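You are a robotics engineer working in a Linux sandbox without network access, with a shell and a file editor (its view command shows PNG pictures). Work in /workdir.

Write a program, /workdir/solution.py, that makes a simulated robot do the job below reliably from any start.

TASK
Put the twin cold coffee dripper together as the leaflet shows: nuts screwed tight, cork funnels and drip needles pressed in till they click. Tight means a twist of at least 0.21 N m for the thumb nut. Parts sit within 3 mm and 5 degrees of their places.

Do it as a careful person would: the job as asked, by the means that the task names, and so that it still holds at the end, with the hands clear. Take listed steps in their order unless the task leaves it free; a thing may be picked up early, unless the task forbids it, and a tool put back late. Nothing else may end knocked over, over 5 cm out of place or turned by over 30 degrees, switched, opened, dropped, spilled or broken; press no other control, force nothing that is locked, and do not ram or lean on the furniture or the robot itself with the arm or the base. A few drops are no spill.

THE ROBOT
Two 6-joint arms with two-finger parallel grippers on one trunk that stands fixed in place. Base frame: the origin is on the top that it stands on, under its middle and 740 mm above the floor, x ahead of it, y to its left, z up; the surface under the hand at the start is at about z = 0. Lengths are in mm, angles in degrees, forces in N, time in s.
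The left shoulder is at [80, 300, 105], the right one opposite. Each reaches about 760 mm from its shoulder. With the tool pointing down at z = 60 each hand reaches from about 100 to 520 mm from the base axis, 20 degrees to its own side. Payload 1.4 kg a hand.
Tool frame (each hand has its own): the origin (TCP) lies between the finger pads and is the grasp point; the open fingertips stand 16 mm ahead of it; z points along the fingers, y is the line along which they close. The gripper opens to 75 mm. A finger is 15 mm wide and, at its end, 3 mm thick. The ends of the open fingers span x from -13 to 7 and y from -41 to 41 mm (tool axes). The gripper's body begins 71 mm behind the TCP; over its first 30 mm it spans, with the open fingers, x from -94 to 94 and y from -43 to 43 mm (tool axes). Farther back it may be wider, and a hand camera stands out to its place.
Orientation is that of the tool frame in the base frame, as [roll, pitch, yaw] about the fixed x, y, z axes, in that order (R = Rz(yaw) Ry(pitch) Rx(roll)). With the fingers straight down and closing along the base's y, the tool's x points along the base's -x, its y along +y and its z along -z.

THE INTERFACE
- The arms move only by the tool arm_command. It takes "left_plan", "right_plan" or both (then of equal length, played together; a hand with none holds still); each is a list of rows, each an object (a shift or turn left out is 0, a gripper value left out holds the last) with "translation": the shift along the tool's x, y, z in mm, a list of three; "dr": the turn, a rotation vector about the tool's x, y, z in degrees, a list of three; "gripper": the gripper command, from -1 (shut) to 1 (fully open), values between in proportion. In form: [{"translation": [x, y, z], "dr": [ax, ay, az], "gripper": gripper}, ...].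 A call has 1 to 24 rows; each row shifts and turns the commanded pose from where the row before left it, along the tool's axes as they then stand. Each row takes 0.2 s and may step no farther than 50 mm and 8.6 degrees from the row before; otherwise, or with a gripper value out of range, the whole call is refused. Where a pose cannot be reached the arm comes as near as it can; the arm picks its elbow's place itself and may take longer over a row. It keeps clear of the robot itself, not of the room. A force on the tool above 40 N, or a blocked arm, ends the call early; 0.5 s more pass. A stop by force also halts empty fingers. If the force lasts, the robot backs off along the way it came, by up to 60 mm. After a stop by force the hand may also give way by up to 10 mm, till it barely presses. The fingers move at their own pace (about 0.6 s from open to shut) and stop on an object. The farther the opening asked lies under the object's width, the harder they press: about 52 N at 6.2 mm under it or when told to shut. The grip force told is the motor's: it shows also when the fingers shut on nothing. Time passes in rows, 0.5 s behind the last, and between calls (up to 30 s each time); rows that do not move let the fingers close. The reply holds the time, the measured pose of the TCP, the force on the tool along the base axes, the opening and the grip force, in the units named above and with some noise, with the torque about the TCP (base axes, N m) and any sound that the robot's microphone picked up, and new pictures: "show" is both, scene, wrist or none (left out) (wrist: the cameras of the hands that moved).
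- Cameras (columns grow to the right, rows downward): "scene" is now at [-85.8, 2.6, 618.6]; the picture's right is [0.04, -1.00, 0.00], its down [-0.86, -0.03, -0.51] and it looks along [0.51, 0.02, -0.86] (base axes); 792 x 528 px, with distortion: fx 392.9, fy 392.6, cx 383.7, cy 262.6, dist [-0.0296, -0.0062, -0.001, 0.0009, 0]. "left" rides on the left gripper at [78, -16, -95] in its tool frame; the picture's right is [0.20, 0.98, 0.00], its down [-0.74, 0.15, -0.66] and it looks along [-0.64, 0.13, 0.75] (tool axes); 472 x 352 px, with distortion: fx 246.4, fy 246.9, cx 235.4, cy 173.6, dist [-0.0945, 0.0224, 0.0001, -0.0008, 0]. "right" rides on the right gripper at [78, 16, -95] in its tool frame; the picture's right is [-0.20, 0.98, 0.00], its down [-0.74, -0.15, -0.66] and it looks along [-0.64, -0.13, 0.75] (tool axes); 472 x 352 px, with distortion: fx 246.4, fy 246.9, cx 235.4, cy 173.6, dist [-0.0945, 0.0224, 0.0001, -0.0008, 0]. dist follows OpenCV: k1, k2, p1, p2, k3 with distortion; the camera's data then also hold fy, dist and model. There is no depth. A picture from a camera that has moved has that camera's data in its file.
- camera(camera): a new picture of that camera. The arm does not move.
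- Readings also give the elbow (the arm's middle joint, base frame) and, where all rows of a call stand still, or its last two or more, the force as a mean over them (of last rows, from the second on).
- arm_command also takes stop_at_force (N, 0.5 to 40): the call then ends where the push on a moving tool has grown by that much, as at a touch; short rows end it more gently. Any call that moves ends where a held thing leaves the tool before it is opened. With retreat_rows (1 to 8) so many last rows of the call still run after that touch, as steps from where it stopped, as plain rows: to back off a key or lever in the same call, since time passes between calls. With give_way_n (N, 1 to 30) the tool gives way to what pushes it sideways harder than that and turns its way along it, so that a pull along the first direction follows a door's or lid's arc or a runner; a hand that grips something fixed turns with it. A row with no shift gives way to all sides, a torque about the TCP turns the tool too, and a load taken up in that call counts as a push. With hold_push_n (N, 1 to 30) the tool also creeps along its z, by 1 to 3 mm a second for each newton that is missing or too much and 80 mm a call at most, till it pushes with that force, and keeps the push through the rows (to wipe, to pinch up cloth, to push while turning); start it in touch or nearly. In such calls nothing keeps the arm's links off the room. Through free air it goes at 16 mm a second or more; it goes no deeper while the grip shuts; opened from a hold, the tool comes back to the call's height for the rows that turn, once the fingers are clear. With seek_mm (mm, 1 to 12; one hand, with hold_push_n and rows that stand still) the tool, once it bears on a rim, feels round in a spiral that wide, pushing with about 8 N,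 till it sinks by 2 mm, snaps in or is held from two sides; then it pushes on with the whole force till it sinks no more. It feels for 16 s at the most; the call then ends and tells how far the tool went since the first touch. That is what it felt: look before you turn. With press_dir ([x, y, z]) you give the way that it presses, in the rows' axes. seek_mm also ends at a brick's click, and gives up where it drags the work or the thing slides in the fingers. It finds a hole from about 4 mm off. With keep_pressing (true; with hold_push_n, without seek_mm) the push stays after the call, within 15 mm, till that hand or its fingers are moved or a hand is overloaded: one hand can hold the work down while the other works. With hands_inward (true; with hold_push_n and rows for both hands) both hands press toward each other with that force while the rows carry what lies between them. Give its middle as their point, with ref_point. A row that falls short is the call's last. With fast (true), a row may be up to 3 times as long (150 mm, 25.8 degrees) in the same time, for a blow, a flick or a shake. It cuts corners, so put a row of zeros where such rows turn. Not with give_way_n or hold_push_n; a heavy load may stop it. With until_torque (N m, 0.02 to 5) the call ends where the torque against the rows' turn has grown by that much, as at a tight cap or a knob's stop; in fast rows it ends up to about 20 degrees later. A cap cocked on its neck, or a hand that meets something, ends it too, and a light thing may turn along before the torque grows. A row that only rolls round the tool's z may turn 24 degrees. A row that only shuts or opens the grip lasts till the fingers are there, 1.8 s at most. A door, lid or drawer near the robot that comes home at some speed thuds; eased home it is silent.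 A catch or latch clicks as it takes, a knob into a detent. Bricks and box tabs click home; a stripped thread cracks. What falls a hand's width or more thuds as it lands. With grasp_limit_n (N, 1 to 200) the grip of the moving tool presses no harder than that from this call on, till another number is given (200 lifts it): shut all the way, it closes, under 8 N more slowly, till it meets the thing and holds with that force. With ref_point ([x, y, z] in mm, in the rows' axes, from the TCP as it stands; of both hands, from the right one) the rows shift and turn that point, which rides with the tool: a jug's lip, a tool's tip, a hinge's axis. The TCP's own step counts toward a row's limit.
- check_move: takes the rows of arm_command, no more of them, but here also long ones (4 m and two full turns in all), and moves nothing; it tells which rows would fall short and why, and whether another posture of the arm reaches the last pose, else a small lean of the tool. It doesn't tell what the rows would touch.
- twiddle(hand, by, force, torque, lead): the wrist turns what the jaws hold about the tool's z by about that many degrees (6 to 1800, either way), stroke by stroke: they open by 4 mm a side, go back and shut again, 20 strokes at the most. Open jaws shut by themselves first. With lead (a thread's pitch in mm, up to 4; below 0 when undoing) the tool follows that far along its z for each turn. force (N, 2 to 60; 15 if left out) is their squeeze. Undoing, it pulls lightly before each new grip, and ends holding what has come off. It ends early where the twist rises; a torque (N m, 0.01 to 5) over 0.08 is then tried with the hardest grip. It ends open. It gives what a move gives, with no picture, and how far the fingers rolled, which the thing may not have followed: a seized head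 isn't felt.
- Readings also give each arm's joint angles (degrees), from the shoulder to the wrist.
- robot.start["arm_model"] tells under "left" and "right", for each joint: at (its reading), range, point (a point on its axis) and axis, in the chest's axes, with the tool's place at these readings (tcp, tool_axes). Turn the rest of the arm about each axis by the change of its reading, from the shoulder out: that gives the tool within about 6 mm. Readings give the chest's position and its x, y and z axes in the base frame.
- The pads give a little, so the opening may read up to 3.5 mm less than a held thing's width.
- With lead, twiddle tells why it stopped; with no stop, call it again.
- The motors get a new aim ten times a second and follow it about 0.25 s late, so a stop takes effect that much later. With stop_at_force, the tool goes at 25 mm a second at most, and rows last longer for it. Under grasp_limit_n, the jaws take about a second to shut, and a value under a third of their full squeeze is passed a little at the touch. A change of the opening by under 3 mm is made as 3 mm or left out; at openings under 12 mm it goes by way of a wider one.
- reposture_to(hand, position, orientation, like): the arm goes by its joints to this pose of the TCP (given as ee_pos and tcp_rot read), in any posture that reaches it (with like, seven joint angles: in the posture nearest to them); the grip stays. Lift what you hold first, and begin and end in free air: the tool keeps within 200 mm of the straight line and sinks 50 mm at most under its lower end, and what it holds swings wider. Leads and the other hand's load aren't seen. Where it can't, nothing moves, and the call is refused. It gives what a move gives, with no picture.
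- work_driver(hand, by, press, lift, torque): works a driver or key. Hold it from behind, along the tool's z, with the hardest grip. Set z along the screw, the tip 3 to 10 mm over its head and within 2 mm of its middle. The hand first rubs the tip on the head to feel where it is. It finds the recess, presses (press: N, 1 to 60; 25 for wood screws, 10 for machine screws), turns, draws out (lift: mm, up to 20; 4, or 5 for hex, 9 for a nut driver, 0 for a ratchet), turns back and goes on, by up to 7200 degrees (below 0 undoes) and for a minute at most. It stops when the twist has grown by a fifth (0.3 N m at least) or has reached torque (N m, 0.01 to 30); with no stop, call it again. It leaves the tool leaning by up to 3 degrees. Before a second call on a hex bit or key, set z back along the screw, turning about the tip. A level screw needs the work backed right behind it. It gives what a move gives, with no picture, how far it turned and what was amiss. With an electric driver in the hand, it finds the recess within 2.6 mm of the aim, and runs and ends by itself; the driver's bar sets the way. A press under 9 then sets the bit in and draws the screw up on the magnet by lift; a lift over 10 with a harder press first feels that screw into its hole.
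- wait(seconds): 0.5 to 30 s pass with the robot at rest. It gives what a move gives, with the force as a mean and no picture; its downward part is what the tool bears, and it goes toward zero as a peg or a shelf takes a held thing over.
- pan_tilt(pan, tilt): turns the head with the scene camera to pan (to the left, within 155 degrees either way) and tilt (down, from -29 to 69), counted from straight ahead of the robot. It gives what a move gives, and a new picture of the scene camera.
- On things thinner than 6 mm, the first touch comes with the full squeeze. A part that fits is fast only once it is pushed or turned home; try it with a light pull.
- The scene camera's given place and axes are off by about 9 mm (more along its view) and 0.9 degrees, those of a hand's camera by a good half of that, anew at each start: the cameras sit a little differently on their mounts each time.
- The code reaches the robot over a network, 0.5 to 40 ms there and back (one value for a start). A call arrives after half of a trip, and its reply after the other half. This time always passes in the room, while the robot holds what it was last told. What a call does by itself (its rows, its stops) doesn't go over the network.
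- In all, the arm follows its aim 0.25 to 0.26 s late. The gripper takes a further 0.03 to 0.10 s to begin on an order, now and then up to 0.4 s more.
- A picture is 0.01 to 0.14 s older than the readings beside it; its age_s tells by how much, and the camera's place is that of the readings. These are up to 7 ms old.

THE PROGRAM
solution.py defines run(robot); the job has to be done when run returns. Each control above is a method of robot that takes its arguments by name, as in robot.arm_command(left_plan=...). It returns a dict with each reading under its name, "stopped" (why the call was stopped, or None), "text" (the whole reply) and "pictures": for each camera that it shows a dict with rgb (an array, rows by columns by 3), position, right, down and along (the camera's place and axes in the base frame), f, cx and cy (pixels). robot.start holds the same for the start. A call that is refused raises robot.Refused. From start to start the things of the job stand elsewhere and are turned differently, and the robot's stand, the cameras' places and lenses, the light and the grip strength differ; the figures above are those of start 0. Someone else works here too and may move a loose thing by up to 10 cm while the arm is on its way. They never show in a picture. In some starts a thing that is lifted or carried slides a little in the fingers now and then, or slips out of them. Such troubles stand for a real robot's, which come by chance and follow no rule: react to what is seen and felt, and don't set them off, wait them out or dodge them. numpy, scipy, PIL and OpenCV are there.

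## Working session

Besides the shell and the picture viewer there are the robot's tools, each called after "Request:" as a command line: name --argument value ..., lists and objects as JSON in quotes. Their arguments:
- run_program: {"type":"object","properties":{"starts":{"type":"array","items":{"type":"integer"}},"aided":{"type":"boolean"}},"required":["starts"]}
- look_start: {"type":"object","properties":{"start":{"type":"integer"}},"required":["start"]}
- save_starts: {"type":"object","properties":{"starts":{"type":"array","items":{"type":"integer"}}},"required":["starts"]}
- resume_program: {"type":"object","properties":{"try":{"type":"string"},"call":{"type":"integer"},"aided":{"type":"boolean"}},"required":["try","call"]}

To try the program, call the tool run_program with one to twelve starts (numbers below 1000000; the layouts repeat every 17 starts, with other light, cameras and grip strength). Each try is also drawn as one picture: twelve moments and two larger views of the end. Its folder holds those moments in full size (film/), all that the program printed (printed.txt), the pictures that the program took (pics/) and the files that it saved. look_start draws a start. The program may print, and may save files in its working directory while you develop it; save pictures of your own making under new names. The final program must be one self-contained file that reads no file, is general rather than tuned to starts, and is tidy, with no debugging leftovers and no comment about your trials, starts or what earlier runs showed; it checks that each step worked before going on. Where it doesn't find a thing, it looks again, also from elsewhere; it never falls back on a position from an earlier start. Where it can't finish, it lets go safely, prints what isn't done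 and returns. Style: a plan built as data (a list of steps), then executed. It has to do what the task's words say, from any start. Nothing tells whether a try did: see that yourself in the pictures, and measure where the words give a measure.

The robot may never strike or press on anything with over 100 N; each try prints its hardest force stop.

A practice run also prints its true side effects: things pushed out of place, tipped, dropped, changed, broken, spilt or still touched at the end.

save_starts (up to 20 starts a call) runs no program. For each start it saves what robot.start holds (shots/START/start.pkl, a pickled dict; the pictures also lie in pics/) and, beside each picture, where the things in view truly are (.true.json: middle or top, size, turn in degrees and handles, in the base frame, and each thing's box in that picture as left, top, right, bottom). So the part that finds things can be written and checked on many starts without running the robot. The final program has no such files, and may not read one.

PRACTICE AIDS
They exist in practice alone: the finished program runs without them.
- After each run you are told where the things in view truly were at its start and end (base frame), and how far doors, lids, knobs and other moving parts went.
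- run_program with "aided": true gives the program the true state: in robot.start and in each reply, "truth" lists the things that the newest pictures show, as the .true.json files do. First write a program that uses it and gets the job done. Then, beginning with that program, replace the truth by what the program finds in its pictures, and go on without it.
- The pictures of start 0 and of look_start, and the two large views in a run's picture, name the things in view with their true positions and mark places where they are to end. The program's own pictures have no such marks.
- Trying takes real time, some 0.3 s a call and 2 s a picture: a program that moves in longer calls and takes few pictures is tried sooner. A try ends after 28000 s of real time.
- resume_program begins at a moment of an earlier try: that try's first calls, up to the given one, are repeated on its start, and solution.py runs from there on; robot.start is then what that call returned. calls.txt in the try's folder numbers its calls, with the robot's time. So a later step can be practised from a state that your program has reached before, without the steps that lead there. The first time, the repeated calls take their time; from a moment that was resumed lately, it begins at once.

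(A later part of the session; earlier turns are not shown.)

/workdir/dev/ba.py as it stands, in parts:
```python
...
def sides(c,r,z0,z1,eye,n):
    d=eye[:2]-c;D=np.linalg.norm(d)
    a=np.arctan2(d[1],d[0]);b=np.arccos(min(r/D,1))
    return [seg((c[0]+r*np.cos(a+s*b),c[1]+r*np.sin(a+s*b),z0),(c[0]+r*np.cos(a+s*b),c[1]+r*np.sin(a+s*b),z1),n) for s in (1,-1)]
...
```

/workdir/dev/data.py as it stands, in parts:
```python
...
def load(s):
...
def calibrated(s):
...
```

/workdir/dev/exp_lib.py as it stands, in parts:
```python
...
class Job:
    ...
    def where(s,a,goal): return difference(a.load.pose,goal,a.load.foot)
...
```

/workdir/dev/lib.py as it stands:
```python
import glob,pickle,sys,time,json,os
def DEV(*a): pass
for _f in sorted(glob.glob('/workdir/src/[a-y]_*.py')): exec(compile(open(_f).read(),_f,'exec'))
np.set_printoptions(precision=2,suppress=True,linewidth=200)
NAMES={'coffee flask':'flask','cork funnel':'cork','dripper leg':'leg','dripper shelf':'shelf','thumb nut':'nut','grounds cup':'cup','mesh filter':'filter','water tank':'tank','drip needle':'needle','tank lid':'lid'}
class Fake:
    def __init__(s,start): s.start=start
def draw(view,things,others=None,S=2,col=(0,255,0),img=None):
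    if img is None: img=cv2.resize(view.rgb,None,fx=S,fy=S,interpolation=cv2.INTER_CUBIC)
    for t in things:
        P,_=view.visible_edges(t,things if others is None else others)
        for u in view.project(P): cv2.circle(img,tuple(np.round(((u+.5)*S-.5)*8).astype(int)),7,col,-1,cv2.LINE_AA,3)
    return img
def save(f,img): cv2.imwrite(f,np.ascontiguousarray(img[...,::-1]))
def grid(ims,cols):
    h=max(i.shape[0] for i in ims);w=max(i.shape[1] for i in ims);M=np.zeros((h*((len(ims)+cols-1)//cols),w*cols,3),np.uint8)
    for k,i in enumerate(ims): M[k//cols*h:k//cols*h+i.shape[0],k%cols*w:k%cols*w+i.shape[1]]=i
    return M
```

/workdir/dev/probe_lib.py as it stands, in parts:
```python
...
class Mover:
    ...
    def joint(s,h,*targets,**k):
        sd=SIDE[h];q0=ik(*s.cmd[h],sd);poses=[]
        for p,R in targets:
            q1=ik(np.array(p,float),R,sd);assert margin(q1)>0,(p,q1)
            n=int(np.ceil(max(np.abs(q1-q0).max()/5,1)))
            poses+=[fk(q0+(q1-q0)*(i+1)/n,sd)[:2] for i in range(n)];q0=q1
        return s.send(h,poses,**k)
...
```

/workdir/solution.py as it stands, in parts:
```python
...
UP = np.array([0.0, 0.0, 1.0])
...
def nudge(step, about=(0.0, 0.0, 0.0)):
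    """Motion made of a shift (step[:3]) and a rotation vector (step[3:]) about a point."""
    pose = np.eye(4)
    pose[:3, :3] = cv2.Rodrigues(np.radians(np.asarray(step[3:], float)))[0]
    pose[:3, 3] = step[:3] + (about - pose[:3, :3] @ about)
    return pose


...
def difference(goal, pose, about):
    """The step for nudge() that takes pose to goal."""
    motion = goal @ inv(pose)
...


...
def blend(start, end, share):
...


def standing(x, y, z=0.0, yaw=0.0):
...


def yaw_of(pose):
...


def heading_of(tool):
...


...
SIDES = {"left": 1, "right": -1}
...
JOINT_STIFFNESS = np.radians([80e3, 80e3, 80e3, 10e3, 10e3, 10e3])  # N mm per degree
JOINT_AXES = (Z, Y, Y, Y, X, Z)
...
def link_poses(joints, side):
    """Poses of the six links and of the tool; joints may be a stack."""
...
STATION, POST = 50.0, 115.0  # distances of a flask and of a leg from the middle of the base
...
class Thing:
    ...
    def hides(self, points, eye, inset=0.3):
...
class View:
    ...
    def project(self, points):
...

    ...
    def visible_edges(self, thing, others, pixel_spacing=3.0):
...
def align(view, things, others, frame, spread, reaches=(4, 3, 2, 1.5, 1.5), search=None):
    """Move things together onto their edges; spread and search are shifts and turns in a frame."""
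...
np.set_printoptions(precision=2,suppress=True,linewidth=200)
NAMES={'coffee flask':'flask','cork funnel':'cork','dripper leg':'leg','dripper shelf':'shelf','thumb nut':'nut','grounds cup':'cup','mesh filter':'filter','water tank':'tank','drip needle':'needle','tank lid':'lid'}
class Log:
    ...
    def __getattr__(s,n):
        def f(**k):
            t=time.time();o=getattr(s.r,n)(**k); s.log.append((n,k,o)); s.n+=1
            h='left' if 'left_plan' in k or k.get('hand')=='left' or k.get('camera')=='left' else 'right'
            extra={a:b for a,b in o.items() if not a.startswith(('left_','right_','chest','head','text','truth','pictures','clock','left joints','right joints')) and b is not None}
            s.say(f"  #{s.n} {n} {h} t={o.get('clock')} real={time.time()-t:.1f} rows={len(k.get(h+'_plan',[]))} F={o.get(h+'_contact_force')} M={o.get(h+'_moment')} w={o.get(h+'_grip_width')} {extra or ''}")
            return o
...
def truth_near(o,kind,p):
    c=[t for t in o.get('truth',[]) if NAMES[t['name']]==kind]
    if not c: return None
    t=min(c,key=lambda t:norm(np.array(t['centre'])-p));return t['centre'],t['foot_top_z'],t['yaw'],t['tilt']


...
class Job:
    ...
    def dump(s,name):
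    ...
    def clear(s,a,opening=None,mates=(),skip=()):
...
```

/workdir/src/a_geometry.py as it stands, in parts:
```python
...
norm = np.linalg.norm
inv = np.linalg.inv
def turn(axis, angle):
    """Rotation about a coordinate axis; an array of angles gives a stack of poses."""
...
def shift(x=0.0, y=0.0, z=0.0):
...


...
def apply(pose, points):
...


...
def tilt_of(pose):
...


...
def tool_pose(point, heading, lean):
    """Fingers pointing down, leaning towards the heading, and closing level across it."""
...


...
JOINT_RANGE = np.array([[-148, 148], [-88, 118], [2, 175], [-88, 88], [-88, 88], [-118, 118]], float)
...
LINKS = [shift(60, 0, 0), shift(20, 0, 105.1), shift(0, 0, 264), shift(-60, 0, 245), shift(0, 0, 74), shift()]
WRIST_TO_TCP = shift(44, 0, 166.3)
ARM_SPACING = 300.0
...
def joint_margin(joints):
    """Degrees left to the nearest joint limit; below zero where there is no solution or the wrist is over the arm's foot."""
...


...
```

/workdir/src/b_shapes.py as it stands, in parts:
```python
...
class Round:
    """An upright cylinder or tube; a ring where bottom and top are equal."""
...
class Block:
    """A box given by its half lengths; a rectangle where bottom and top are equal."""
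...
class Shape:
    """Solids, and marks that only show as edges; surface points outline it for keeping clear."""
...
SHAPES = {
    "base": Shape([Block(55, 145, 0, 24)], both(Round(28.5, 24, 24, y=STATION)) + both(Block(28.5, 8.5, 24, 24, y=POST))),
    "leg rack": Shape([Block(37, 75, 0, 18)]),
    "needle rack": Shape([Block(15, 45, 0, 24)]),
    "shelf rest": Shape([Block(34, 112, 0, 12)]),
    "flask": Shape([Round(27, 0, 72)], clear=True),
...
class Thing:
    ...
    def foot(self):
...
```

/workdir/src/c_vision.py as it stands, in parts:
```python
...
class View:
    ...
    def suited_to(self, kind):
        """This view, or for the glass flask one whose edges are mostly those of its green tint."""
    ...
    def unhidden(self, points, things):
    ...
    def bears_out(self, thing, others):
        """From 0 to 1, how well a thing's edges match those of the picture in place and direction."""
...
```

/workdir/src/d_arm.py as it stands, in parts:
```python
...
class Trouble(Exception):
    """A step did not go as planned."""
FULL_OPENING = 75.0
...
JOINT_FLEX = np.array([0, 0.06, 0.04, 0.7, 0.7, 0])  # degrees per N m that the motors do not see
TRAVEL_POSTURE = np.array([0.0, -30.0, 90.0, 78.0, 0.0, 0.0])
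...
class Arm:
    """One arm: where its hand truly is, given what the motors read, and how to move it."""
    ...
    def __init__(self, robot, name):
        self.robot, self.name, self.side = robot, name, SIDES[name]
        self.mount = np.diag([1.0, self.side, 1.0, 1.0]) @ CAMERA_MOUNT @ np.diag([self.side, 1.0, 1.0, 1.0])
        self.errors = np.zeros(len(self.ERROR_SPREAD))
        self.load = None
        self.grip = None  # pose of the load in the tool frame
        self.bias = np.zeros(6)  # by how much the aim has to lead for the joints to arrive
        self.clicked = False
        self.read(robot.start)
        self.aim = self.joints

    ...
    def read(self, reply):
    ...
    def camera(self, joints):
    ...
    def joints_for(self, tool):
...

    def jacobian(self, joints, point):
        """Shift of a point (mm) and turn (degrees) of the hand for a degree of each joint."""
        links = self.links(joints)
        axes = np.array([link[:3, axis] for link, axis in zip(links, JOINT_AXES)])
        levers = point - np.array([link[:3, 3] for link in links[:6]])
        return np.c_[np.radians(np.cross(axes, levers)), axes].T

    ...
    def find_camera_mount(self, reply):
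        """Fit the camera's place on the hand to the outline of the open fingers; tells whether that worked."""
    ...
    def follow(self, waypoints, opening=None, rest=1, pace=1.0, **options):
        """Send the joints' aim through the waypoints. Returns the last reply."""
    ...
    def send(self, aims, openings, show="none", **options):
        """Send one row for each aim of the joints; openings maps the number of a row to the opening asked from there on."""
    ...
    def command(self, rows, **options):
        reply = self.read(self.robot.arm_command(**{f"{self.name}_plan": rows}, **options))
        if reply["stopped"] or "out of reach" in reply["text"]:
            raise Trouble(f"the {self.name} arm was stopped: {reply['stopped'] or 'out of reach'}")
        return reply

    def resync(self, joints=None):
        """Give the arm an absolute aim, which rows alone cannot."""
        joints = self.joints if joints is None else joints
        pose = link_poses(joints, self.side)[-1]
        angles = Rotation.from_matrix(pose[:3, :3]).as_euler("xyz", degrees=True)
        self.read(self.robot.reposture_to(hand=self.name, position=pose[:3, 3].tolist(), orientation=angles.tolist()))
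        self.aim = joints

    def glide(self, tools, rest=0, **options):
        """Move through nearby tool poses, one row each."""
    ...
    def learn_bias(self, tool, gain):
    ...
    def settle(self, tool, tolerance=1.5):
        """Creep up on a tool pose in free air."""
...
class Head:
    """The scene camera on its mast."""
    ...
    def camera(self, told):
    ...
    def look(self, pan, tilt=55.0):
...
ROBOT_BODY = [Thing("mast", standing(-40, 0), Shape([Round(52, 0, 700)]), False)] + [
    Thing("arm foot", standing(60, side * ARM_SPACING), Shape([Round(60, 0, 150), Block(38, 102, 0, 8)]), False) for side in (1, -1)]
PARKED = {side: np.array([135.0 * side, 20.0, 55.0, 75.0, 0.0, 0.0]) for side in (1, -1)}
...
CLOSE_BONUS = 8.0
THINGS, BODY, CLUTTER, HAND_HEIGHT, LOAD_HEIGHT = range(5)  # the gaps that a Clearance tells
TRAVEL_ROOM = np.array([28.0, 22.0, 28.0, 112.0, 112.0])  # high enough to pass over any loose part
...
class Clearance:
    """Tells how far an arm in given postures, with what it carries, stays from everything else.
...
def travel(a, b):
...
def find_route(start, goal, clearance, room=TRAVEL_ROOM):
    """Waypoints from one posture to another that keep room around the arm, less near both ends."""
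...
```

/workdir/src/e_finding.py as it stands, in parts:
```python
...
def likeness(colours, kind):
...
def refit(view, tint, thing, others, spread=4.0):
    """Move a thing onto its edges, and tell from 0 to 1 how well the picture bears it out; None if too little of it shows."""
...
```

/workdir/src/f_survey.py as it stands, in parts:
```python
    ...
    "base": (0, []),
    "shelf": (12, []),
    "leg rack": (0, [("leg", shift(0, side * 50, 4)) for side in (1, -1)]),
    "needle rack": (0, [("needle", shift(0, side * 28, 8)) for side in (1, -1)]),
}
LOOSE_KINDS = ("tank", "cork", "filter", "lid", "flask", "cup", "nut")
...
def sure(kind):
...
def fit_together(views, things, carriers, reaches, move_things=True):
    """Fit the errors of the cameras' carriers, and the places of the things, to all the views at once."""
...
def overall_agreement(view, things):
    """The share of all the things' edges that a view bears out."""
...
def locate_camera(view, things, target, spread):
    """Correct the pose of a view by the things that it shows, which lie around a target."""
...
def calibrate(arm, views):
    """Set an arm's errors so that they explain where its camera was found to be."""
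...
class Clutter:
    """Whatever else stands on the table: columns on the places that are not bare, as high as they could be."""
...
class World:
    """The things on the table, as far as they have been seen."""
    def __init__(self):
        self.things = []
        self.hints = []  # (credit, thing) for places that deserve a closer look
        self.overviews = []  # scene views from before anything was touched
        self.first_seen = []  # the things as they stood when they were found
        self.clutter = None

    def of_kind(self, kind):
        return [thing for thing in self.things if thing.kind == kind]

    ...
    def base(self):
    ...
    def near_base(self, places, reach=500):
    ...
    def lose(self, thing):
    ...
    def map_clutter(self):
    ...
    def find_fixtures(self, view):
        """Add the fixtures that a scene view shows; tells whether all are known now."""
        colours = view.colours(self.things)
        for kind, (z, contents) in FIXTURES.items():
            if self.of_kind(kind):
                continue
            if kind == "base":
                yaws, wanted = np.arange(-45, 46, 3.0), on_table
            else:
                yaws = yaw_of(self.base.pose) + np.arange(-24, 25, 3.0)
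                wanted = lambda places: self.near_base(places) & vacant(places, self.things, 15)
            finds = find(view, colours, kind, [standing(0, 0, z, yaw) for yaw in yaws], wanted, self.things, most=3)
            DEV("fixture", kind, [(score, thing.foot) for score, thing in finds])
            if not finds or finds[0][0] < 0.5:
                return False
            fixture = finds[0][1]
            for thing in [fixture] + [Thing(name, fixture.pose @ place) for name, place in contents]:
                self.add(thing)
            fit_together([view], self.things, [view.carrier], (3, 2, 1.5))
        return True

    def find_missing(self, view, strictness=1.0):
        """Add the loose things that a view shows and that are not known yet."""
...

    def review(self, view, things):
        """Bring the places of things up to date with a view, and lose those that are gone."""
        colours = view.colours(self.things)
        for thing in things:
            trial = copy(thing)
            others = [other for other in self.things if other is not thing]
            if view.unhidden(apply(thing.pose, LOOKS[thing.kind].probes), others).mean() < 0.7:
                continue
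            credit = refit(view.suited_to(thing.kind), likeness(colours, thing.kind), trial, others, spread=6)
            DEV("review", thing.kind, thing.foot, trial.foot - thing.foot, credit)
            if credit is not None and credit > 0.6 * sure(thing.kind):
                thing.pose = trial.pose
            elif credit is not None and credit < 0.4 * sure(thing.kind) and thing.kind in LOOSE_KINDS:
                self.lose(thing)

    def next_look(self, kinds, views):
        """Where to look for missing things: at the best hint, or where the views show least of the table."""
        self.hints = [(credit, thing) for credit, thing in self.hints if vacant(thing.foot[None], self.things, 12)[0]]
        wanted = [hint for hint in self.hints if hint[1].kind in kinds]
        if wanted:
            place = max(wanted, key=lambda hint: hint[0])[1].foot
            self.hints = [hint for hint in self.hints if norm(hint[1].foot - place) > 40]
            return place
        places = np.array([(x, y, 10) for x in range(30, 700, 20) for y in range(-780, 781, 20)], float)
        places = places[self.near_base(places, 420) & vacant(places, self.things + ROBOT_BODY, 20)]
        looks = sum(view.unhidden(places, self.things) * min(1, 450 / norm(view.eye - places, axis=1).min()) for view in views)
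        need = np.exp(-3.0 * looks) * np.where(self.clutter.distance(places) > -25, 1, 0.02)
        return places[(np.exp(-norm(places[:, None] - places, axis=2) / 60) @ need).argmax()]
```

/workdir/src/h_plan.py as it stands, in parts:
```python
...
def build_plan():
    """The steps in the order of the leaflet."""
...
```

```bash
cd /workdir; python3 - <<'E'
p='src/d_arm.py';s=open(p).read()
s=s.replace('Shape([Round(60, 0, 150), Block(38, 102, 0, 8)])','Shape([Round(50, 0, 130), Block(36, 100, 0, 6)])')
s=s.replace('''        self.clicked = False
        self.read(robot.start)''','''        self.clicked = False
        self.shunned = []  # postures at which taking or leaving a part went wrong
        self.read(robot.start)''')
s=s.replace('''    def jacobian(self, joints, point):''','''    def leaning_out(self, tools, angles, pivot):
        """Tool poses turned about a point of the tool, so that the fingers point further away from the arm's foot."""
        wrist = (tools @ inv(WRIST_TO_TCP))[..., :3, 3]
        outward = turn(Z, np.degrees(np.arctan2(wrist[..., 1] - self.side * ARM_SPACING, wrist[..., 0] - LINKS[0][0, 3])))
        about = tools @ shift(*pivot)
        about[..., :3, :3] = (outward @ turn(Y, -angles) @ inv(outward) @ about)[..., :3, :3]
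        return about @ inv(shift(*pivot))

    def eased(self, tools, most, pivot):
        """Tool poses leaning out by as much as keeps the wrist off its stop."""
        excess = np.nan_to_num(self.joints_for(tools)[..., 3]) - (JOINT_RANGE[3, 1] - 3)
        return self.leaning_out(tools, np.clip(excess, 0, most), pivot)

    def jacobian(self, joints, point):''')
open(p,'w').write(s)
E
cat > src/g_grasping.py <<'E'


# ---------------------------------------------------------------------------
# Choosing the arm, and the way it holds a part
# ---------------------------------------------------------------------------
ANY_TURN = tuple(range(-180, 180, 10))
HALF_TURN = (0, 180)


@dataclass(frozen=True)
class Hold:
    """How the fingers take a kind of part."""
    height: float  # of the pads on the part
    depth: float  # of that place beyond the TCP
    width: float
    opening: float  # before and after the grip
    lift: float  # how far the part comes straight up from where it lay
    leans: tuple  # of the fingers, the best first
    turns: tuple = ANY_TURN  # about the upright, that leave the part the same
    heading: float = 0.0
    cant: float = 0.0  # by how much the part may hang askew above its place

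    @property
    def pads(self):
        return np.array([-1.5, 0.0, self.depth])

    def grasp(self, lean):
        """The tool's pose in the part's frame."""
        return tool_pose((0, 0, self.height), self.heading, lean) @ shift(*-self.pads)


HOLDS = {
    "flask": Hold(60, 4, 53.5, 75, 30, (15, 22, 8, 30, 38, 45, 52)),
    "cork": Hold(12, 10, 54.5, 75, 25, (10, 4, 16, 22, 28, 34, 39)),
    "leg": Hold(102, 4, 15.5, 40, 22, (30, 24, 36, 18, 42, 48), HALF_TURN),
    "shelf": Hold(5, 10, 57.5, 75, 25, (25, 30, 20, 15, 10, 35), HALF_TURN, heading=90, cant=8),
    "nut": Hold(11, 10, 26.5, 46, 25, (22, 16, 28, 10, 34, 39)),
    "cup": Hold(56, 4, 53.5, 75, 30, (28, 22, 35, 16, 42, 50)),
    "filter": Hold(54, 9, 11, 34, 25, (35, 28, 42, 22, 50, 56)),
    "tank": Hold(62, 4, 55.5, 75, 25, (35, 42, 28, 50, 56)),
    "needle": Hold(81, 9, 11, 34, 30, (50, 46, 54, 58, 62, 66)),
    "lid": Hold(13, 10, 54.5, 75, 25, (42, 39, 45, 36)),
}
STAGING_LEANS = (10, 0, 20, -10, 30, -20, 38, -30, 46, 54)  # for moving a part to a handier place first


def raised(pose, height):
    return shift(z=height) @ pose


@dataclass(frozen=True)
class Berth:
    """A pose at which a part is taken or left, and what surrounds it there."""
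    kind: str
    pose: np.ndarray
    lift: float  # how far the way up from there is straight
    obstacles: list
    clutter: Clutter
    close: list = ()  # things that the fingers are meant to come close to
    mates: list = None  # things that the part may touch as it is put there; None where it is only taken

    def way_up(self, arm, grasps):
        """Postures that lead up from here: straight up by the lift, then back along the fingers to a height for travelling."""
        hold = HOLDS[self.kind]
        heights = np.linspace(0, self.lift, int(self.lift / 9) + 2)
        straight = [arm.eased(raised(self.pose @ grasps, height), hold.cant * (height > 0), hold.pads) for height in heights]
        end = np.full(grasps.shape[:-2] + (6,), np.nan)
        for extra in (0, 10, -10, 20, -20, 30):
            high = arm.leaning_out(straight[-1], extra, hold.pads)
            back = np.maximum(TRAVEL_ROOM[LOAD_HEIGHT] + hold.height - high[..., 2, 3], 25) / np.maximum(-high[..., 2, 2], 0.5)
            high[..., :3, 3] -= back[..., None] * high[..., :3, 2]
            joints = arm.joints_for(high)
            end = np.where((np.isnan(end[..., 0]) & (joint_margin(joints) > 3))[..., None], joints, end)
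        postures = arm.joints_for(np.array(straight))
        return np.stack([*postures, *np.linspace(postures[-1], end, SLANT_STEPS + 1)[1:]], -2)

    def merits(self, arm, grasps):
        """How good each of some grasps, which differ by a turn about the upright, is; far below zero where it will not do."""
        ways = self.way_up(arm, grasps)
        margin = joint_margin(ways).min(1)
        merits, usable = np.full(len(ways), -999.0), margin > 2
        if usable.any():
            cargo = None if self.mates is None else apply(inv(grasps[0]), SHAPES[self.kind].surface)
            samples = ways[usable][:, [0, -SLANT_STEPS - 1, -4, -1]]
            clearance = Clearance(arm, self.obstacles, self.clutter, HOLDS[self.kind].opening, cargo, self.close, self.mates or ())
            things, body, room, height, _ = clearance(samples).min(1).T
            gap = np.minimum(things, height + CLOSE_BONUS)
            awkward = np.abs(samples[:, 0, 4:]) @ [0.04, 0.03] + sum(25 * (travel(samples[:, 0], bad) < 70) for bad in arm.shunned)
            merits[usable] = (np.minimum(margin[usable], 8) + np.minimum(gap, 14) + np.minimum(body - 8, 0) + 0.3 * np.minimum(room, 25)
                              + 0.3 * np.minimum(room, 0) - awkward - 500 * ((gap < 4) | (body < -7) | (room < -50)))
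        return merits

    def best(self, arm, grasp):
        """The best way for an arm to turn a grasp about the upright: its merit, and the turned grasp."""
        grasps = turn(Z, np.array(HOLDS[self.kind].turns, float)) @ grasp
        merits = self.merits(arm, grasps)
        return merits.max(), grasps[merits.argmax()]


@dataclass(frozen=True)
class Carry:
    """One way to take a part so that it can be brought to another berth."""
    merit: float
    source: Berth
    arm: Arm
    grasp: np.ndarray


SLANT_STEPS = 5
FULL_MERIT, NO_MERIT = 29.5, -100.0  # of a berth that leaves nothing to be desired, and of one that will not do


def best_carry(sources, target, arms, leans=None):
    """The best way to bring one of the parts to the target, preferring the first arm; None where there is none."""
    hold = HOLDS[target.kind]
    leans = leans or hold.leans
    options = sorted((0.25 * abs(lean - leans[0]) + 3 * rank, rank, lean) for rank in range(len(arms)) for lean in leans)
    best = Carry(NO_MERIT, None, None, None)
    for cost, rank, lean in options:
        if 2 * FULL_MERIT - cost < best.merit + 2:
            break
        place_merit, _ = target.best(arms[rank], hold.grasp(lean))
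        for source in sources if place_merit + FULL_MERIT - cost > best.merit + 2 else ():
            pick_merit, grasp = source.best(arms[rank], hold.grasp(lean))
            if pick_merit + place_merit - cost > best.merit:
                best = Carry(pick_merit + place_merit - cost, source, arms[rank], grasp)
    return best if best.arm else None
E
cat > dev/t6.py <<'E'
exec(open('/workdir/dev/data.py').read())
def true_clutter(b):
    B=lambda x0,x1,y0,y1,h:Thing('c',b@shift((x0+x1)/2-370,(y0+y1)/2,0),Shape([Block((x1-x0)/2,(y1-y0)/2,0,h)]))
    out=[B(336,452,388,486,122),B(355,445,405,487,165),B(226,426,-605,-410,35),B(220,330,430,700,45)]
    for y0,y1 in((-210,210),(-820,-393),(393,820)): out.append(Thing('c',b@shift(173,(y0+y1)/2,0)@turn(Y,35),Shape([Block(3,(y1-y0)/2,0,305)])))
    return out
for s in map(int,sys.argv[1:]):
    arms,head,TT,V=calibrated(s);t0=time.time();b=TT[0].pose;A=list(arms.values())
    C=Clutter([V[0],V[1 if TT[0].foot[1]>0 else 2]],TT);TC=true_clutter(b);done=[];out=[]
    TT=[t for i,t in enumerate(TT) if not any(u.kind==t.kind and norm(u.foot-t.foot)<90 and t.kind=='tank' for u in TT[:i])]
    for st in build_plan():
        if st.action!='fit': continue
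        k=st.kind;seat=SEATS[k];src=[t for t in TT if t.kind==k and t not in done]
        if not src: out.append(f'{k}:none');continue
        S=[Berth(k,t.pose,HOLDS[k].lift,TT,C,[t]) for t in src];pose=b@shift(0,st.place,seat.height)
        tg=Berth(k,raised(pose,seat.stop),seat.over+10-seat.stop,done+[t for t in TT if t not in done and t.kind!=k],C,[t for t in done if t.kind in seat.guides],done+TT[:1])
        c=best_carry(S,tg,A)
        if c is None or c.merit<15:
            t=src[0];out.append(f'\n  {k}:FAIL{c and round(c.merit)}{(t.foot[:2]-[0,b[1,3]]).round()}'+str([[max((round(B.best(a,HOLDS[k].grasp(l))[0]),l) for l in L) for a in A] for B,L in((S[0],STAGING_LEANS),(tg,HOLDS[k].leans))])+'\n  ')
        if c:
            t=c.source.close[0];A.sort(key=lambda a:a is not c.arm)
            w=c.source.way_up(c.arm,c.grasp);g=Clearance(c.arm,TC,C,HOLDS[k].opening)(w)[:,0].min()
            out.append(f'{k[:3]}:{c.arm.name[0]}{180-tilt_of(c.grasp):.0f}/{c.merit:.0f}'+(f'!{g:.0f}' if g<10 else ''))
        t.pose=pose;done.append(t)
    print(s,round(b[1,3]),' '.join(out),round(time.time()-t0),flush=True)
E
export OMP_NUM_THREADS=1 OPENBLAS_NUM_THREADS=1; (python3 dev/t6.py 0 1 2 3 4 5 6 7 8 > /tmp/o1 2>&1 &  python3 dev/t6.py 9 10 11 12 13 14 15 16 > /tmp/o2 2>&1; wait); cat /tmp/o1 /tmp/o2
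```

```text
0 -28 fla:l15/58 fla:r22/52 cor:r10/57 cor:r16/54 leg:r30/55 leg:r30/56 she:r25/54 nut:r28/53 nut:r34/51 cup:r28/57 cup:l42/42 fil:l35/56 fil:r50/49 tan:l35/55 tan:r56/28 nee:l54/55 nee:l58/57 lid:l45/55 lid:r39/30 4
1 66 fla:l15/59 fla:r15/56 cor:l10/54 cor:r28/42 leg:l30/53 leg:l30/55 she:l25/54 nut:l22/53 nut:l28/48 cup:l28/59 cup:l28/58 fil:l35/56 fil:l42/54 tan:l35/55 tan:r35/52 nee:l50/56 nee:l54/58 lid:l42/55 lid:l45/54 3
2 68 fla:l15/56 fla:r45/41 cor:l10/53 cor:l10/52 leg:l30/56 leg:l30/55 she:l30/52 nut:l22/55 nut:l22/54 cup:r35/53 cup:l35/47!9 fil:l35/54 fil:r35/51 tan:l35/56 tan:l42/56 nee:l50/58 nee:l50/59 lid:l42/55 lid:r45/49 5
3 273 fla:l15/58 fla:l30/53 cor:l10/57 cor:l16/54 leg:l30/57 leg:l30/57 she:l20/46 nut:l10/51 nut:none cup:l28/59 cup:l35/35 fil:l35/56 fil:l35/56 tan:l35/59 tan:l35/51 nee:l50/58 nee:l50/58 lid:l39/51 lid:l39/50 4
4 -71 fla:l15/59 fla:l30/55 cor:l16/55 cor:r10/54 leg:r30/55 leg:r24/55 she:r20/54 nut:r22/54 nut:r22/55 cup:r28/59 cup:l42/49 fil:l35/55 fil:r50/20 tan:r35/58 tan:l50/42 nee:l54/58 nee:l66/54 lid:r42/53 lid:r42/55 3
5 261 fla:l15/58 fla:l30/53 cor:l10/57 cor:l10/55 leg:l30/57 leg:l30/57 she:l20/46 nut:l22/55 nut:l22/51 cup:l28/58 cup:l28/57 fil:l35/56 fil:l42/53 tan:l42/52 tan:l50/49 nee:l50/58 nee:l50/58 lid:l42/55 lid:l42/53 5
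6 -232 fla:r15/56 fla:r22/55!5 cor:r10/57 cor:r10/57 leg:r30/57 leg:r30/57 she:r25/49 nut:r22/55 nut:r22/55 cup:r28/59 cup:r28/59 fil:r35/56 fil:r22/31 tan:r35/58 tan:r56/24 nee:r50/56 nee:r46/51 lid:r39/54 lid:r39/50 4
7 175 fla:l15/57 fla:l22/55 cor:l10/57 cor:l10/56 leg:l30/58 leg:l30/55 she:l25/53 nut:l22/54 
  nut:FAILNone[146. 138.][[(20, -30), (16, 46)], [(29, 39), (29, 39)]]
   cup:l28/59 cup:l28/56 fil:l35/55 fil:l42/50 tan:l50/55 tan:l42/49 nee:l50/58 nee:l50/57 lid:l39/55 
  lid:FAILNone[ 463. -138.][[(-488, -10), (17, 30)], [(29, 45), (-999, 45)]]
   5
8 70 fla:l15/58 fla:r15/55 cor:l10/53 cor:r16/52 leg:l30/53 leg:l30/55 she:l25/54 nut:l22/54 nut:r22/52 cup:r35/56 cup:l28/55 fil:l35/55!3 fil:r50/41 tan:l35/55 tan:l35/57 nee:l50/59 nee:l50/56 lid:l42/54 lid:l45/45!1 4
9 269 fla:l15/59 fla:l15/58 cor:l10/56 cor:l10/54 leg:l30/57 leg:l30/57 she:l20/46 nut:l22/55 nut:l16/48 cup:l28/59 cup:l42/31 fil:l35/54 fil:l35/53 tan:l35/59 tan:l35/59 nee:l50/58 nee:l50/58 lid:l42/54 lid:l45/53!-2 3
10 14 fla:l15/58 fla:r15/56 cor:r16/54 cor:r10/57 leg:l30/53 leg:l30/54 she:l25/55 nut:l10/52 nut:r39/46 cup:r28/58 cup:l28/56 fil:l35/56 fil:r35/53 tan:r42/57 tan:l42/49 nee:l50/58 nee:l54/58 lid:l39/55 lid:r45/39 3
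11 -39 fla:l15/59 fla:r15/55 cor:r16/54 cor:r10/56 leg:r36/53 leg:r36/53 she:r25/53 nut:r28/53 nut:l39/37 cup:l28/58 cup:l35/54 fil:l35/56 fil:l42/54 tan:l35/56!7 tan:r35/54 nee:l50/56 nee:l58/57 lid:l45/54 lid:r42/51 2
12 77 fla:l15/53 fla:r15/55 cor:l16/51 cor:r34/45 leg:l30/53 leg:l30/54 she:l25/53 nut:l22/55 nut:l22/53 cup:l28/58 cup:r28/54 fil:r42/53 fil:l35/53 tan:l42/57 tan:l35/53 nee:l50/58 nee:l50/59 lid:l39/56 lid:l42/46 4
13 275 fla:l15/59 fla:l15/59 cor:l10/57 cor:l10/56 leg:l30/57 leg:l30/57 she:l20/46 nut:l22/55 nut:l10/44 cup:l28/59 cup:l16/49 fil:l35/56 fil:l35/56 tan:l50/50 tan:l42/50 nee:l50/58 nee:l50/58 lid:l45/55 lid:l39/45 4
14 262 fla:l15/59 fla:l15/58 cor:l10/57 cor:l39/22!-3 leg:l30/58 leg:l30/57 she:l20/45 nut:l22/55 nut:l10/49 cup:l28/58 cup:l35/53 fil:l35/56 fil:l35/52 tan:l35/59 tan:l50/45 nee:l50/58 nee:l50/58 lid:l42/55 lid:l45/53 3
15 175 fla:l15/59 fla:l15/56 cor:l10/57 cor:l10/55 leg:l30/58 leg:l30/55 she:l25/51 nut:l28/49 nut:r28/50 cup:l28/56 cup:l50/37 fil:l35/54 fil:l35/54 tan:l35/58 tan:l56/48 nee:l50/59 nee:l50/58 lid:l42/51 lid:l42/48 4
16 273 fla:l15/59 fla:l38/52 cor:l4/56 cor:l10/55 leg:l30/58 leg:l30/57 she:l20/46 nut:l22/53 nut:r39/45 cup:l28/54 cup:l28/55 fil:l35/55 fil:l35/55 tan:l35/58 tan:l50/47 nee:l50/58 nee:l50/58 lid:l42/51 
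  lid:FAILNone[ 474. -124.][[(15, 0), (-7, 54)], [(29, 45), (-999, 45)]]
   5
```

```bash
cd /workdir; python3 - <<'E'
import pickle
for s in (0,3,6):
    log=pickle.load(open(f'/workdir/runs/034_start{s}/log.pkl','rb'));o=log[0][2]
    print(o['head pan, tilt'])
print({k:v for k,v in o.items() if k not in('pictures','truth','text','arm_model')})
print([ (n,list(o.keys())) for n,k,o in log if n in('pan_tilt',)][0])
E
grep -h -o "'stopped': '[^']*'" runs/*/log.txt | sort | uniq -c | sort -rn | head; grep -h -o "'heard': '[^']*'" runs/*/log.txt | sort | uniq -c; grep -h -E "^(try| touch| drag)" runs/*/log.txt | head -30
```

```text
[2.0, 59.1]
[35.4, 61.4]
[-30.5, 59.6]
{'stopped': None, 'clock': 0.0, 'left_ee_pos': [298.1, 243.0, 128.4], 'left_tcp_rot': [-179.8, -0.8, 180.0], 'left_contact_force': [0.6, 0.0, 0.7], 'left_moment': [0.0, -0.04, 0.01], 'left_grip_width': 75.0, 'left_gripper_force': 0.1, 'left_joint angles': [11.2, 4.0, 0.0, 99.8, 76.9, 89.6, 11.2], 'left_elbow': [98.0, 292.1, 368.0], 'right_ee_pos': [188.7, -627.7, 118.2], 'right_tcp_rot': [-179.6, -0.1, 179.8], 'right_contact_force': [0.4, 0.0, -0.4], 'right_moment': [-0.03, -0.01, 0.0], 'right_grip_width': 75.0, 'right_gripper_force': 0.1, 'right_joint angles': [-62.1, 21.6, 0.0, 80.4, 77.7, 90.2, -62.0], 'right_elbow': [114.9, -402.8, 351.1], 'chest position': [0.0, 0.0, 105.0], 'chest axes': [[1.0, 0.0, 0.0], [0.0, 1.0, 0.0], [0.0, 0.0, 1.0]], 'head pan, tilt': [-30.5, 59.6]}
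('pan_tilt', ['stopped', 'text', 'clock', 'left_ee_pos', 'left_tcp_rot', 'left_contact_force', 'left_moment', 'left_grip_width', 'left_gripper_force', 'left_joint angles', 'left_elbow', 'right_ee_pos', 'right_tcp_rot', 'right_contact_force', 'right_moment', 'right_grip_width', 'right_gripper_force', 'right_joint angles', 'right_elbow', 'chest position', 'chest axes', 'head pan, tilt', 'truth', 'pictures'])
      3 'stopped': 'stopped in row 2 (left hand): the arm was blocked; the commanded pose is now the measured one'
      1 'stopped': 'stopped in row 4 (left hand): the held thing left the tool; the commanded pose is now the measured one'
      1 'stopped': 'stopped in row 3 (left hand): the held thing left the tool; the commanded pose is now the measured one'
      6 'heard': 'snap'
 touch [-1.02  1.51 17.75  3.89 -3.65 -0.32]
 drag [-2.61 -2.66 18.1   4.42 -4.93  0.35]
try 0 [ 1.8   0.89 12.09  0.04 -0.9   0.5 ]
 touch [ 2.36  0.18  6.53 -2.75 -3.22 -0.09]
 drag [-0.96  3.32  5.87 -3.44 -4.07 -0.09]
try 0 [-0.4   2.07  6.67 -0.94 -0.87 -0.1 ]
 touch [ 2.28  0.49  7.17 -3.   -3.53  0.01]
 drag [-3.06  5.96  6.8  -3.25 -3.84  0.01]
try 1 [-1.06  3.74  8.16 -0.77 -1.27 -0.03]
 touch [ 4.69 -1.23  8.23 -2.85 -3.65  0.05]
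 drag [-1.66  3.    6.84 -3.24 -4.11 -0.05]
try 2 [ 1.88  1.09  6.17 -0.92 -1.28  0.25]
 touch [ 3.49  2.8   8.88 -3.05 -3.61  0.31]
 drag [ 1.64  4.29  9.04 -3.73 -4.59  0.23]
try 3 [-0.28  6.25  7.62 -0.59 -0.9   0.25]
 touch [ 0.45 -0.33  7.15 -2.74 -3.5  -0.05]
 drag [-4.87  4.72  6.5  -3.07 -3.75 -0.07]
try 4 [-3.32  1.04  8.02 -0.96 -1.14  0.13]
 touch [ 4.68 -0.45  8.8  -2.66 -3.28 -0.07]
 drag [ 0.49  4.51  6.67 -2.98 -3.53 -0.09]
try 5 [ 2.64  2.3   6.91 -0.67 -0.7   0.02]
 touch [ 3.48  1.94  6.84 -2.87 -3.24 -0.01]
 drag [-2.24  7.24  4.11 -3.19 -3.63 -0.01]
try 6 [-3.    7.35  7.57 -0.41 -0.54  0.04]
 touch [ 0.81 -2.24  6.82 -2.64 -3.21  0.13]
 drag [-3.31  1.77  6.09 -2.96 -3.6   0.13]
try 7 [-1.31 -0.56  6.62 -0.68 -1.11  0.07]
try 0 [ 0.73  0.6   2.56 -0.25  0.38  0.09]
try 0 [-0.77  0.89 26.94 -0.47 -0.72  0.01]
try 1 [ 0.23 -1.2  26.79 -0.86 -0.56 -0.11]
```

```bash
cd /workdir; python3 - <<'E'
p='src/d_arm.py';s=open(p).read()
s=s.replace('''    def jacobian(self, joints, point):
        """Shift of a point (mm) and turn (degrees) of the hand for a degree of each joint."""
        links = self.links(joints)
        axes = np.array([link[:3, axis] for link, axis in zip(links, JOINT_AXES)])
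        levers = point - np.array([link[:3, 3] for link in links[:6]])
        return np.c_[np.radians(np.cross(axes, levers)), axes].T
''','''    def jacobian(self, joints, point):
        """For a degree of each joint, the shift (mm) of a point of the tool and the tool's turn (degrees)."""
        *links, tool = self.links(joints)
        axes = np.stack([link[..., :3, axis] for link, axis in zip(links, JOINT_AXES)], -2)
        levers = np.stack([(tool @ shift(*point) - link)[..., :3, 3] for link in links], -2)
        return np.concatenate([np.radians(np.cross(axes, levers)), axes], -1)

    def give(self, joints, point):
        """By how much the joints' aim has to lead for a point of the tool to press down with one newton."""
        return -np.degrees(self.jacobian(joints, point)[..., 2]) * (1 / JOINT_STIFFNESS + JOINT_FLEX / 1000)
''')
s=s.replace('''        reply = self.read(self.robot.arm_command(**{f"{self.name}_plan": rows}, **options))
        if reply["stopped"]''','''        reply = self.read(self.robot.arm_command(**{f"{self.name}_plan": rows}, **options))
        if reply["stopped"]''')
s=s.replace('''        self.read(self.robot.reposture_to(hand=self.name, position=pose[:3, 3].tolist(), orientation=angles.tolist()))
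        self.aim = joints
''','''        try:
            self.read(self.robot.reposture_to(hand=self.name, position=pose[:3, 3].tolist(), orientation=angles.tolist(),
                                              like=self.reply[f"{self.name}_joint angles"]))
            self.aim = joints
        except self.robot.Refused:
            self.aim = self.joints
''')
open(p,'w').write(s)

p='src/g_grasping.py';s=open(p).read()
s=s.replace('''    mates: list = None  # things that the part may touch as it is put there; None where it is only taken
''','''    mates: list = None  # things that the part may touch as it is put there; None where it is only taken
    force: float = 0.0  # with which it is pressed home
''')
s=s.replace('''        margin = joint_margin(ways).min(1)
''','''        pressing = ways[:, 0] + self.force * arm.give(ways[:, 0], HOLDS[self.kind].pads)
        margin = np.minimum(joint_margin(ways).min(1), joint_margin(pressing))
''')
open(p,'w').write(s)

p='src/f_survey.py';s=open(p).read()
i=s.index('    def review(self');j=s.index('    def next_look')
s=s[:i]+'''    def review(self, view, things):
        """Bring the places of things up to date with a view, and lose those that are gone; tells whether all were as known."""
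        colours, as_known = view.colours(self.things), True
        for thing in things:
            trial = copy(thing)
            others = [other for other in self.things if other is not thing]
            if view.unhidden(apply(thing.pose, LOOKS[thing.kind].probes), others).mean() < 0.7:
                continue
            credit = refit(view.suited_to(thing.kind), likeness(colours, thing.kind), trial, others, spread=5)
            DEV("review", thing.kind, thing.foot, trial.foot - thing.foot, credit)
            if credit is not None and credit > 0.6 * sure(thing.kind):
                as_known &= norm(trial.foot - thing.foot) < 8
                thing.pose = trial.pose
            elif credit is not None and credit < 0.4 * sure(thing.kind) and thing.kind in LOOSE_KINDS:
                as_known = False
                self.lose(thing)
        return as_known

'''+s[j:]
s=s.replace('''            for thing in [fixture] + [Thing(name, fixture.pose @ place) for name, place in contents]:''','''            for thing in [fixture] + [Thing(name, fixture.pose @ place) for name, place in contents]:''')
s=s.replace('''    "shelf": (12, []),''','''    "shelf": (12, [("shelf rest", shift(z=-12))]),''')
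s=s.replace('''        self.clutter = None

''','''        self.clutter = None
        self.fitted = {}  # by kind and place

''')
open(p,'w').write(s)
E
cat > src/h_plan.py <<'E'


# ---------------------------------------------------------------------------
# The plan
# ---------------------------------------------------------------------------
@dataclass(frozen=True)
class Seat:
    """Where a kind of part goes, with heights counted from the table or, for the way in, from the seat."""
    places: tuple  # distances to the left of the base's middle
    height: float
    rims: tuple  # where the part meets the rims that it has to pass
    guides: tuple = ()  # kinds of parts that show where the seat is, as it has some play; the last one holds it
    stop: float = 0.0  # where the fingers let go, or begin to press
    force: float = 0.0  # about what it takes to make it click
    tip: float = 0.0  # angle by which it is tipped so that one corner goes in first


STATIONS, POSTS = (STATION, -STATION), (POST, -POST)
SEATS = {
    "flask": Seat(STATIONS, 19, (5,)),
    "cork": Seat(STATIONS, 83.5, (7.5,), ("flask",), stop=6, force=22),
    "leg": Seat(POSTS, 8, (16,), tip=4),
    "shelf": Seat((0.0,), 126, (26,), ("leg",)),
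    "nut": Seat(POSTS, 136, (16,), ("shelf", "leg"), stop=6),
    "cup": Seat(STATIONS, 118, (18,), ("nut", "shelf")),
    "filter": Seat(STATIONS, 140, (46,), ("shelf", "cup")),
    "tank": Seat(STATIONS, 179, (21, 7), ("shelf", "filter", "cup")),
    "needle": Seat(STATIONS, 212, (62, 16), ("cup", "tank"), force=18),
    "lid": Seat(STATIONS, 267, (34, 7.5), ("needle", "tank"), stop=5),
}


@dataclass(frozen=True)
class Step:
    action: str  # a method of Job
    kind: str
    place: float

    def __str__(self):
        side = "left " if self.place > 0 else "right " if self.place < 0 else ""
        return f"{self.action} the {side}{self.kind}"


def build_plan():
    """The steps in the order of the leaflet."""
    plan = []
    for kind, seat in SEATS.items():
        for place in seat.places:
            plan.append(Step("fit", kind, place))
            if kind == "nut":
                plan.append(Step("tighten", kind, place))
    return plan
E
cat > src/i_workplace.py <<'E'


# ---------------------------------------------------------------------------
# Getting about, and looking around
# ---------------------------------------------------------------------------
class Workplace:
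    """The robot at its table. One arm works at a time; the other is parked behind its shoulder."""

    def __init__(self, robot):
        self.robot, self.world = robot, World()
        self.arms = [Arm(robot, name) for name in SIDES]
        self.head = Head(robot, self.arms)

    @property
    def arm(self):
        return self.arms[0]

    def use(self, arm):
        if arm is not self.arm:
            self.park()
            self.arms.reverse()

    def park(self):
        self.go(PARKED[self.arm.side], rest=0)

    def clearance(self, arm, opening=FULL_OPENING):
        cargo = apply(arm.grip, arm.load.shape.surface) if arm.load else None
        obstacles = [thing for thing in self.world.things if thing is not arm.load]
        return Clearance(arm, obstacles, self.world.clutter, arm.opening if arm.load else max(opening, arm.opening), cargo)

    def go(self, posture, opening=None, **options):
        """Take the arm to a posture by a free way, halting briefly at each corner."""
        route = find_route(self.arm.aim, posture, self.clearance(self.arm, opening or 0))
        DEV("route", len(route), posture)
        self.arm.bias = np.zeros(6)
        return self.arm.follow(np.repeat(route, 2, 0)[:-1], opening, **options)

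    def go_and_look(self, posture, opening=None):
        return self.arm.view(self.go(posture, opening, rest=2, show="wrist"))

    def viewpoint(self, arm, target, distance, unlike=()):
        """The best posture from which a hand's camera sees a place, and its merit; unlike some postures, if they are given."""
        grids = np.meshgrid(np.arange(0, 360, 20.0), [35.0, 50.0, 65.0, 80.0], np.arange(0, 360, 30.0))
        azimuth, elevation, roll = (grid.ravel() for grid in grids)
        clearance = self.clearance(arm)
        for further in (0, 50, 100):
            cameras = shift(*target) @ turn(Z, azimuth) @ turn(Y, 90 + elevation) @ shift(z=-distance - further) @ turn(Z, roll) @ turn(X, -15)
            joints = arm.joints_for(cameras @ inv(arm.mount))
            merits = 0.5 * elevation - 0.03 * travel(joints, arm.aim) - 0.2 * further
            if len(unlike):
                merits += 0.6 * np.min([np.minimum(norm((joints - other)[:, 3:], axis=1), 70) for other in unlike], 0)
            usable = np.flatnonzero(joint_margin(joints) > 4)
            for k in usable[np.argsort(-merits[usable])]:
                hidden = any(thing.hides(target[None], cameras[k, :3, 3])[0] for thing in self.world.things + ROBOT_BODY
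                             if thing.distance(target) > 0)
                if not hidden and (clearance(joints[k]) > TRAVEL_ROOM + 15).all():
                    return merits[k], joints[k]
        return NO_MERIT, None

    def look_at(self, target, distance, unlike=()):
        """A picture of a place from the hand that is better placed for it; None where neither can get one."""
        options = [(*self.viewpoint(arm, target, distance, unlike), arm) for arm in self.arms]
        merit, posture, arm = max(options, key=lambda option: option[0])
        if posture is not None:
            self.use(arm)
            return self.go_and_look(posture, FULL_OPENING)

    def survey(self):
        """Find out where things are, and where the hands and cameras truly are."""
        world = self.world
        for arm in self.arms:
            mounted = arm.find_camera_mount(self.robot.start)
            arm.resync()
            arm.follow([np.r_[arm.aim[0], TRAVEL_POSTURE[1:]], np.r_[90 * arm.side, TRAVEL_POSTURE[1:]], PARKED[arm.side]], FULL_OPENING)
            if not mounted:
                arm.find_camera_mount(self.robot.camera(camera=arm.name))
        pan, tilt = self.robot.start["head pan, tilt"]
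        views = [self.head.look(pan + aside, tilt) for aside in (0, -35, 35)]
        overview = next((view for view in views if world.find_fixtures(view)), None)
        if overview is None:
            raise Trouble("the base, the shelf and the racks are not all to be seen")
        world.find_missing(overview)
        fit_together([overview], world.things, [self.head], (3, 2, 1.5))
        for view in views:
            if view is not overview:
                view.pose = self.head.camera(view.reading)
                locate_camera(view, world.things, world.base.foot, [2, 2, 2, 0.3, 0.3, 0.3])
                world.find_missing(view)
        world.overviews = views
        world.map_clutter()
        DEV("view", "overview", overview, world.things, world.things)
        close_ups = []
        for arm in sorted(self.arms, key=lambda arm: arm.side * world.base.foot[1]):
            self.use(arm)
            close_ups += self.calibration_views()
        fit_together([overview] + close_ups, world.things, [self.head, *self.arms], (4, 3, 2, 2, 1.5, 1.5))
        for view in views:
            if view is not overview:
                locate_camera(view, world.things, world.base.foot, [2, 2, 2, 0.3, 0.3, 0.3])
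        for view in close_ups:
            DEV("view", "calibration", view, world.things, world.things)
            world.find_missing(view)
        self.search(LOOSE_KINDS, views + close_ups)
        world.map_clutter()
        DEV("world", self)

    def calibration_views(self):
        """Calibrate the arm at work on three views of the base from different sides."""
        arm, things, target = self.arm, self.world.things, self.world.base.foot + 20 * UP
        views, tried = [], []
        for distance in (340, 300, 260, 320, 280, 340):
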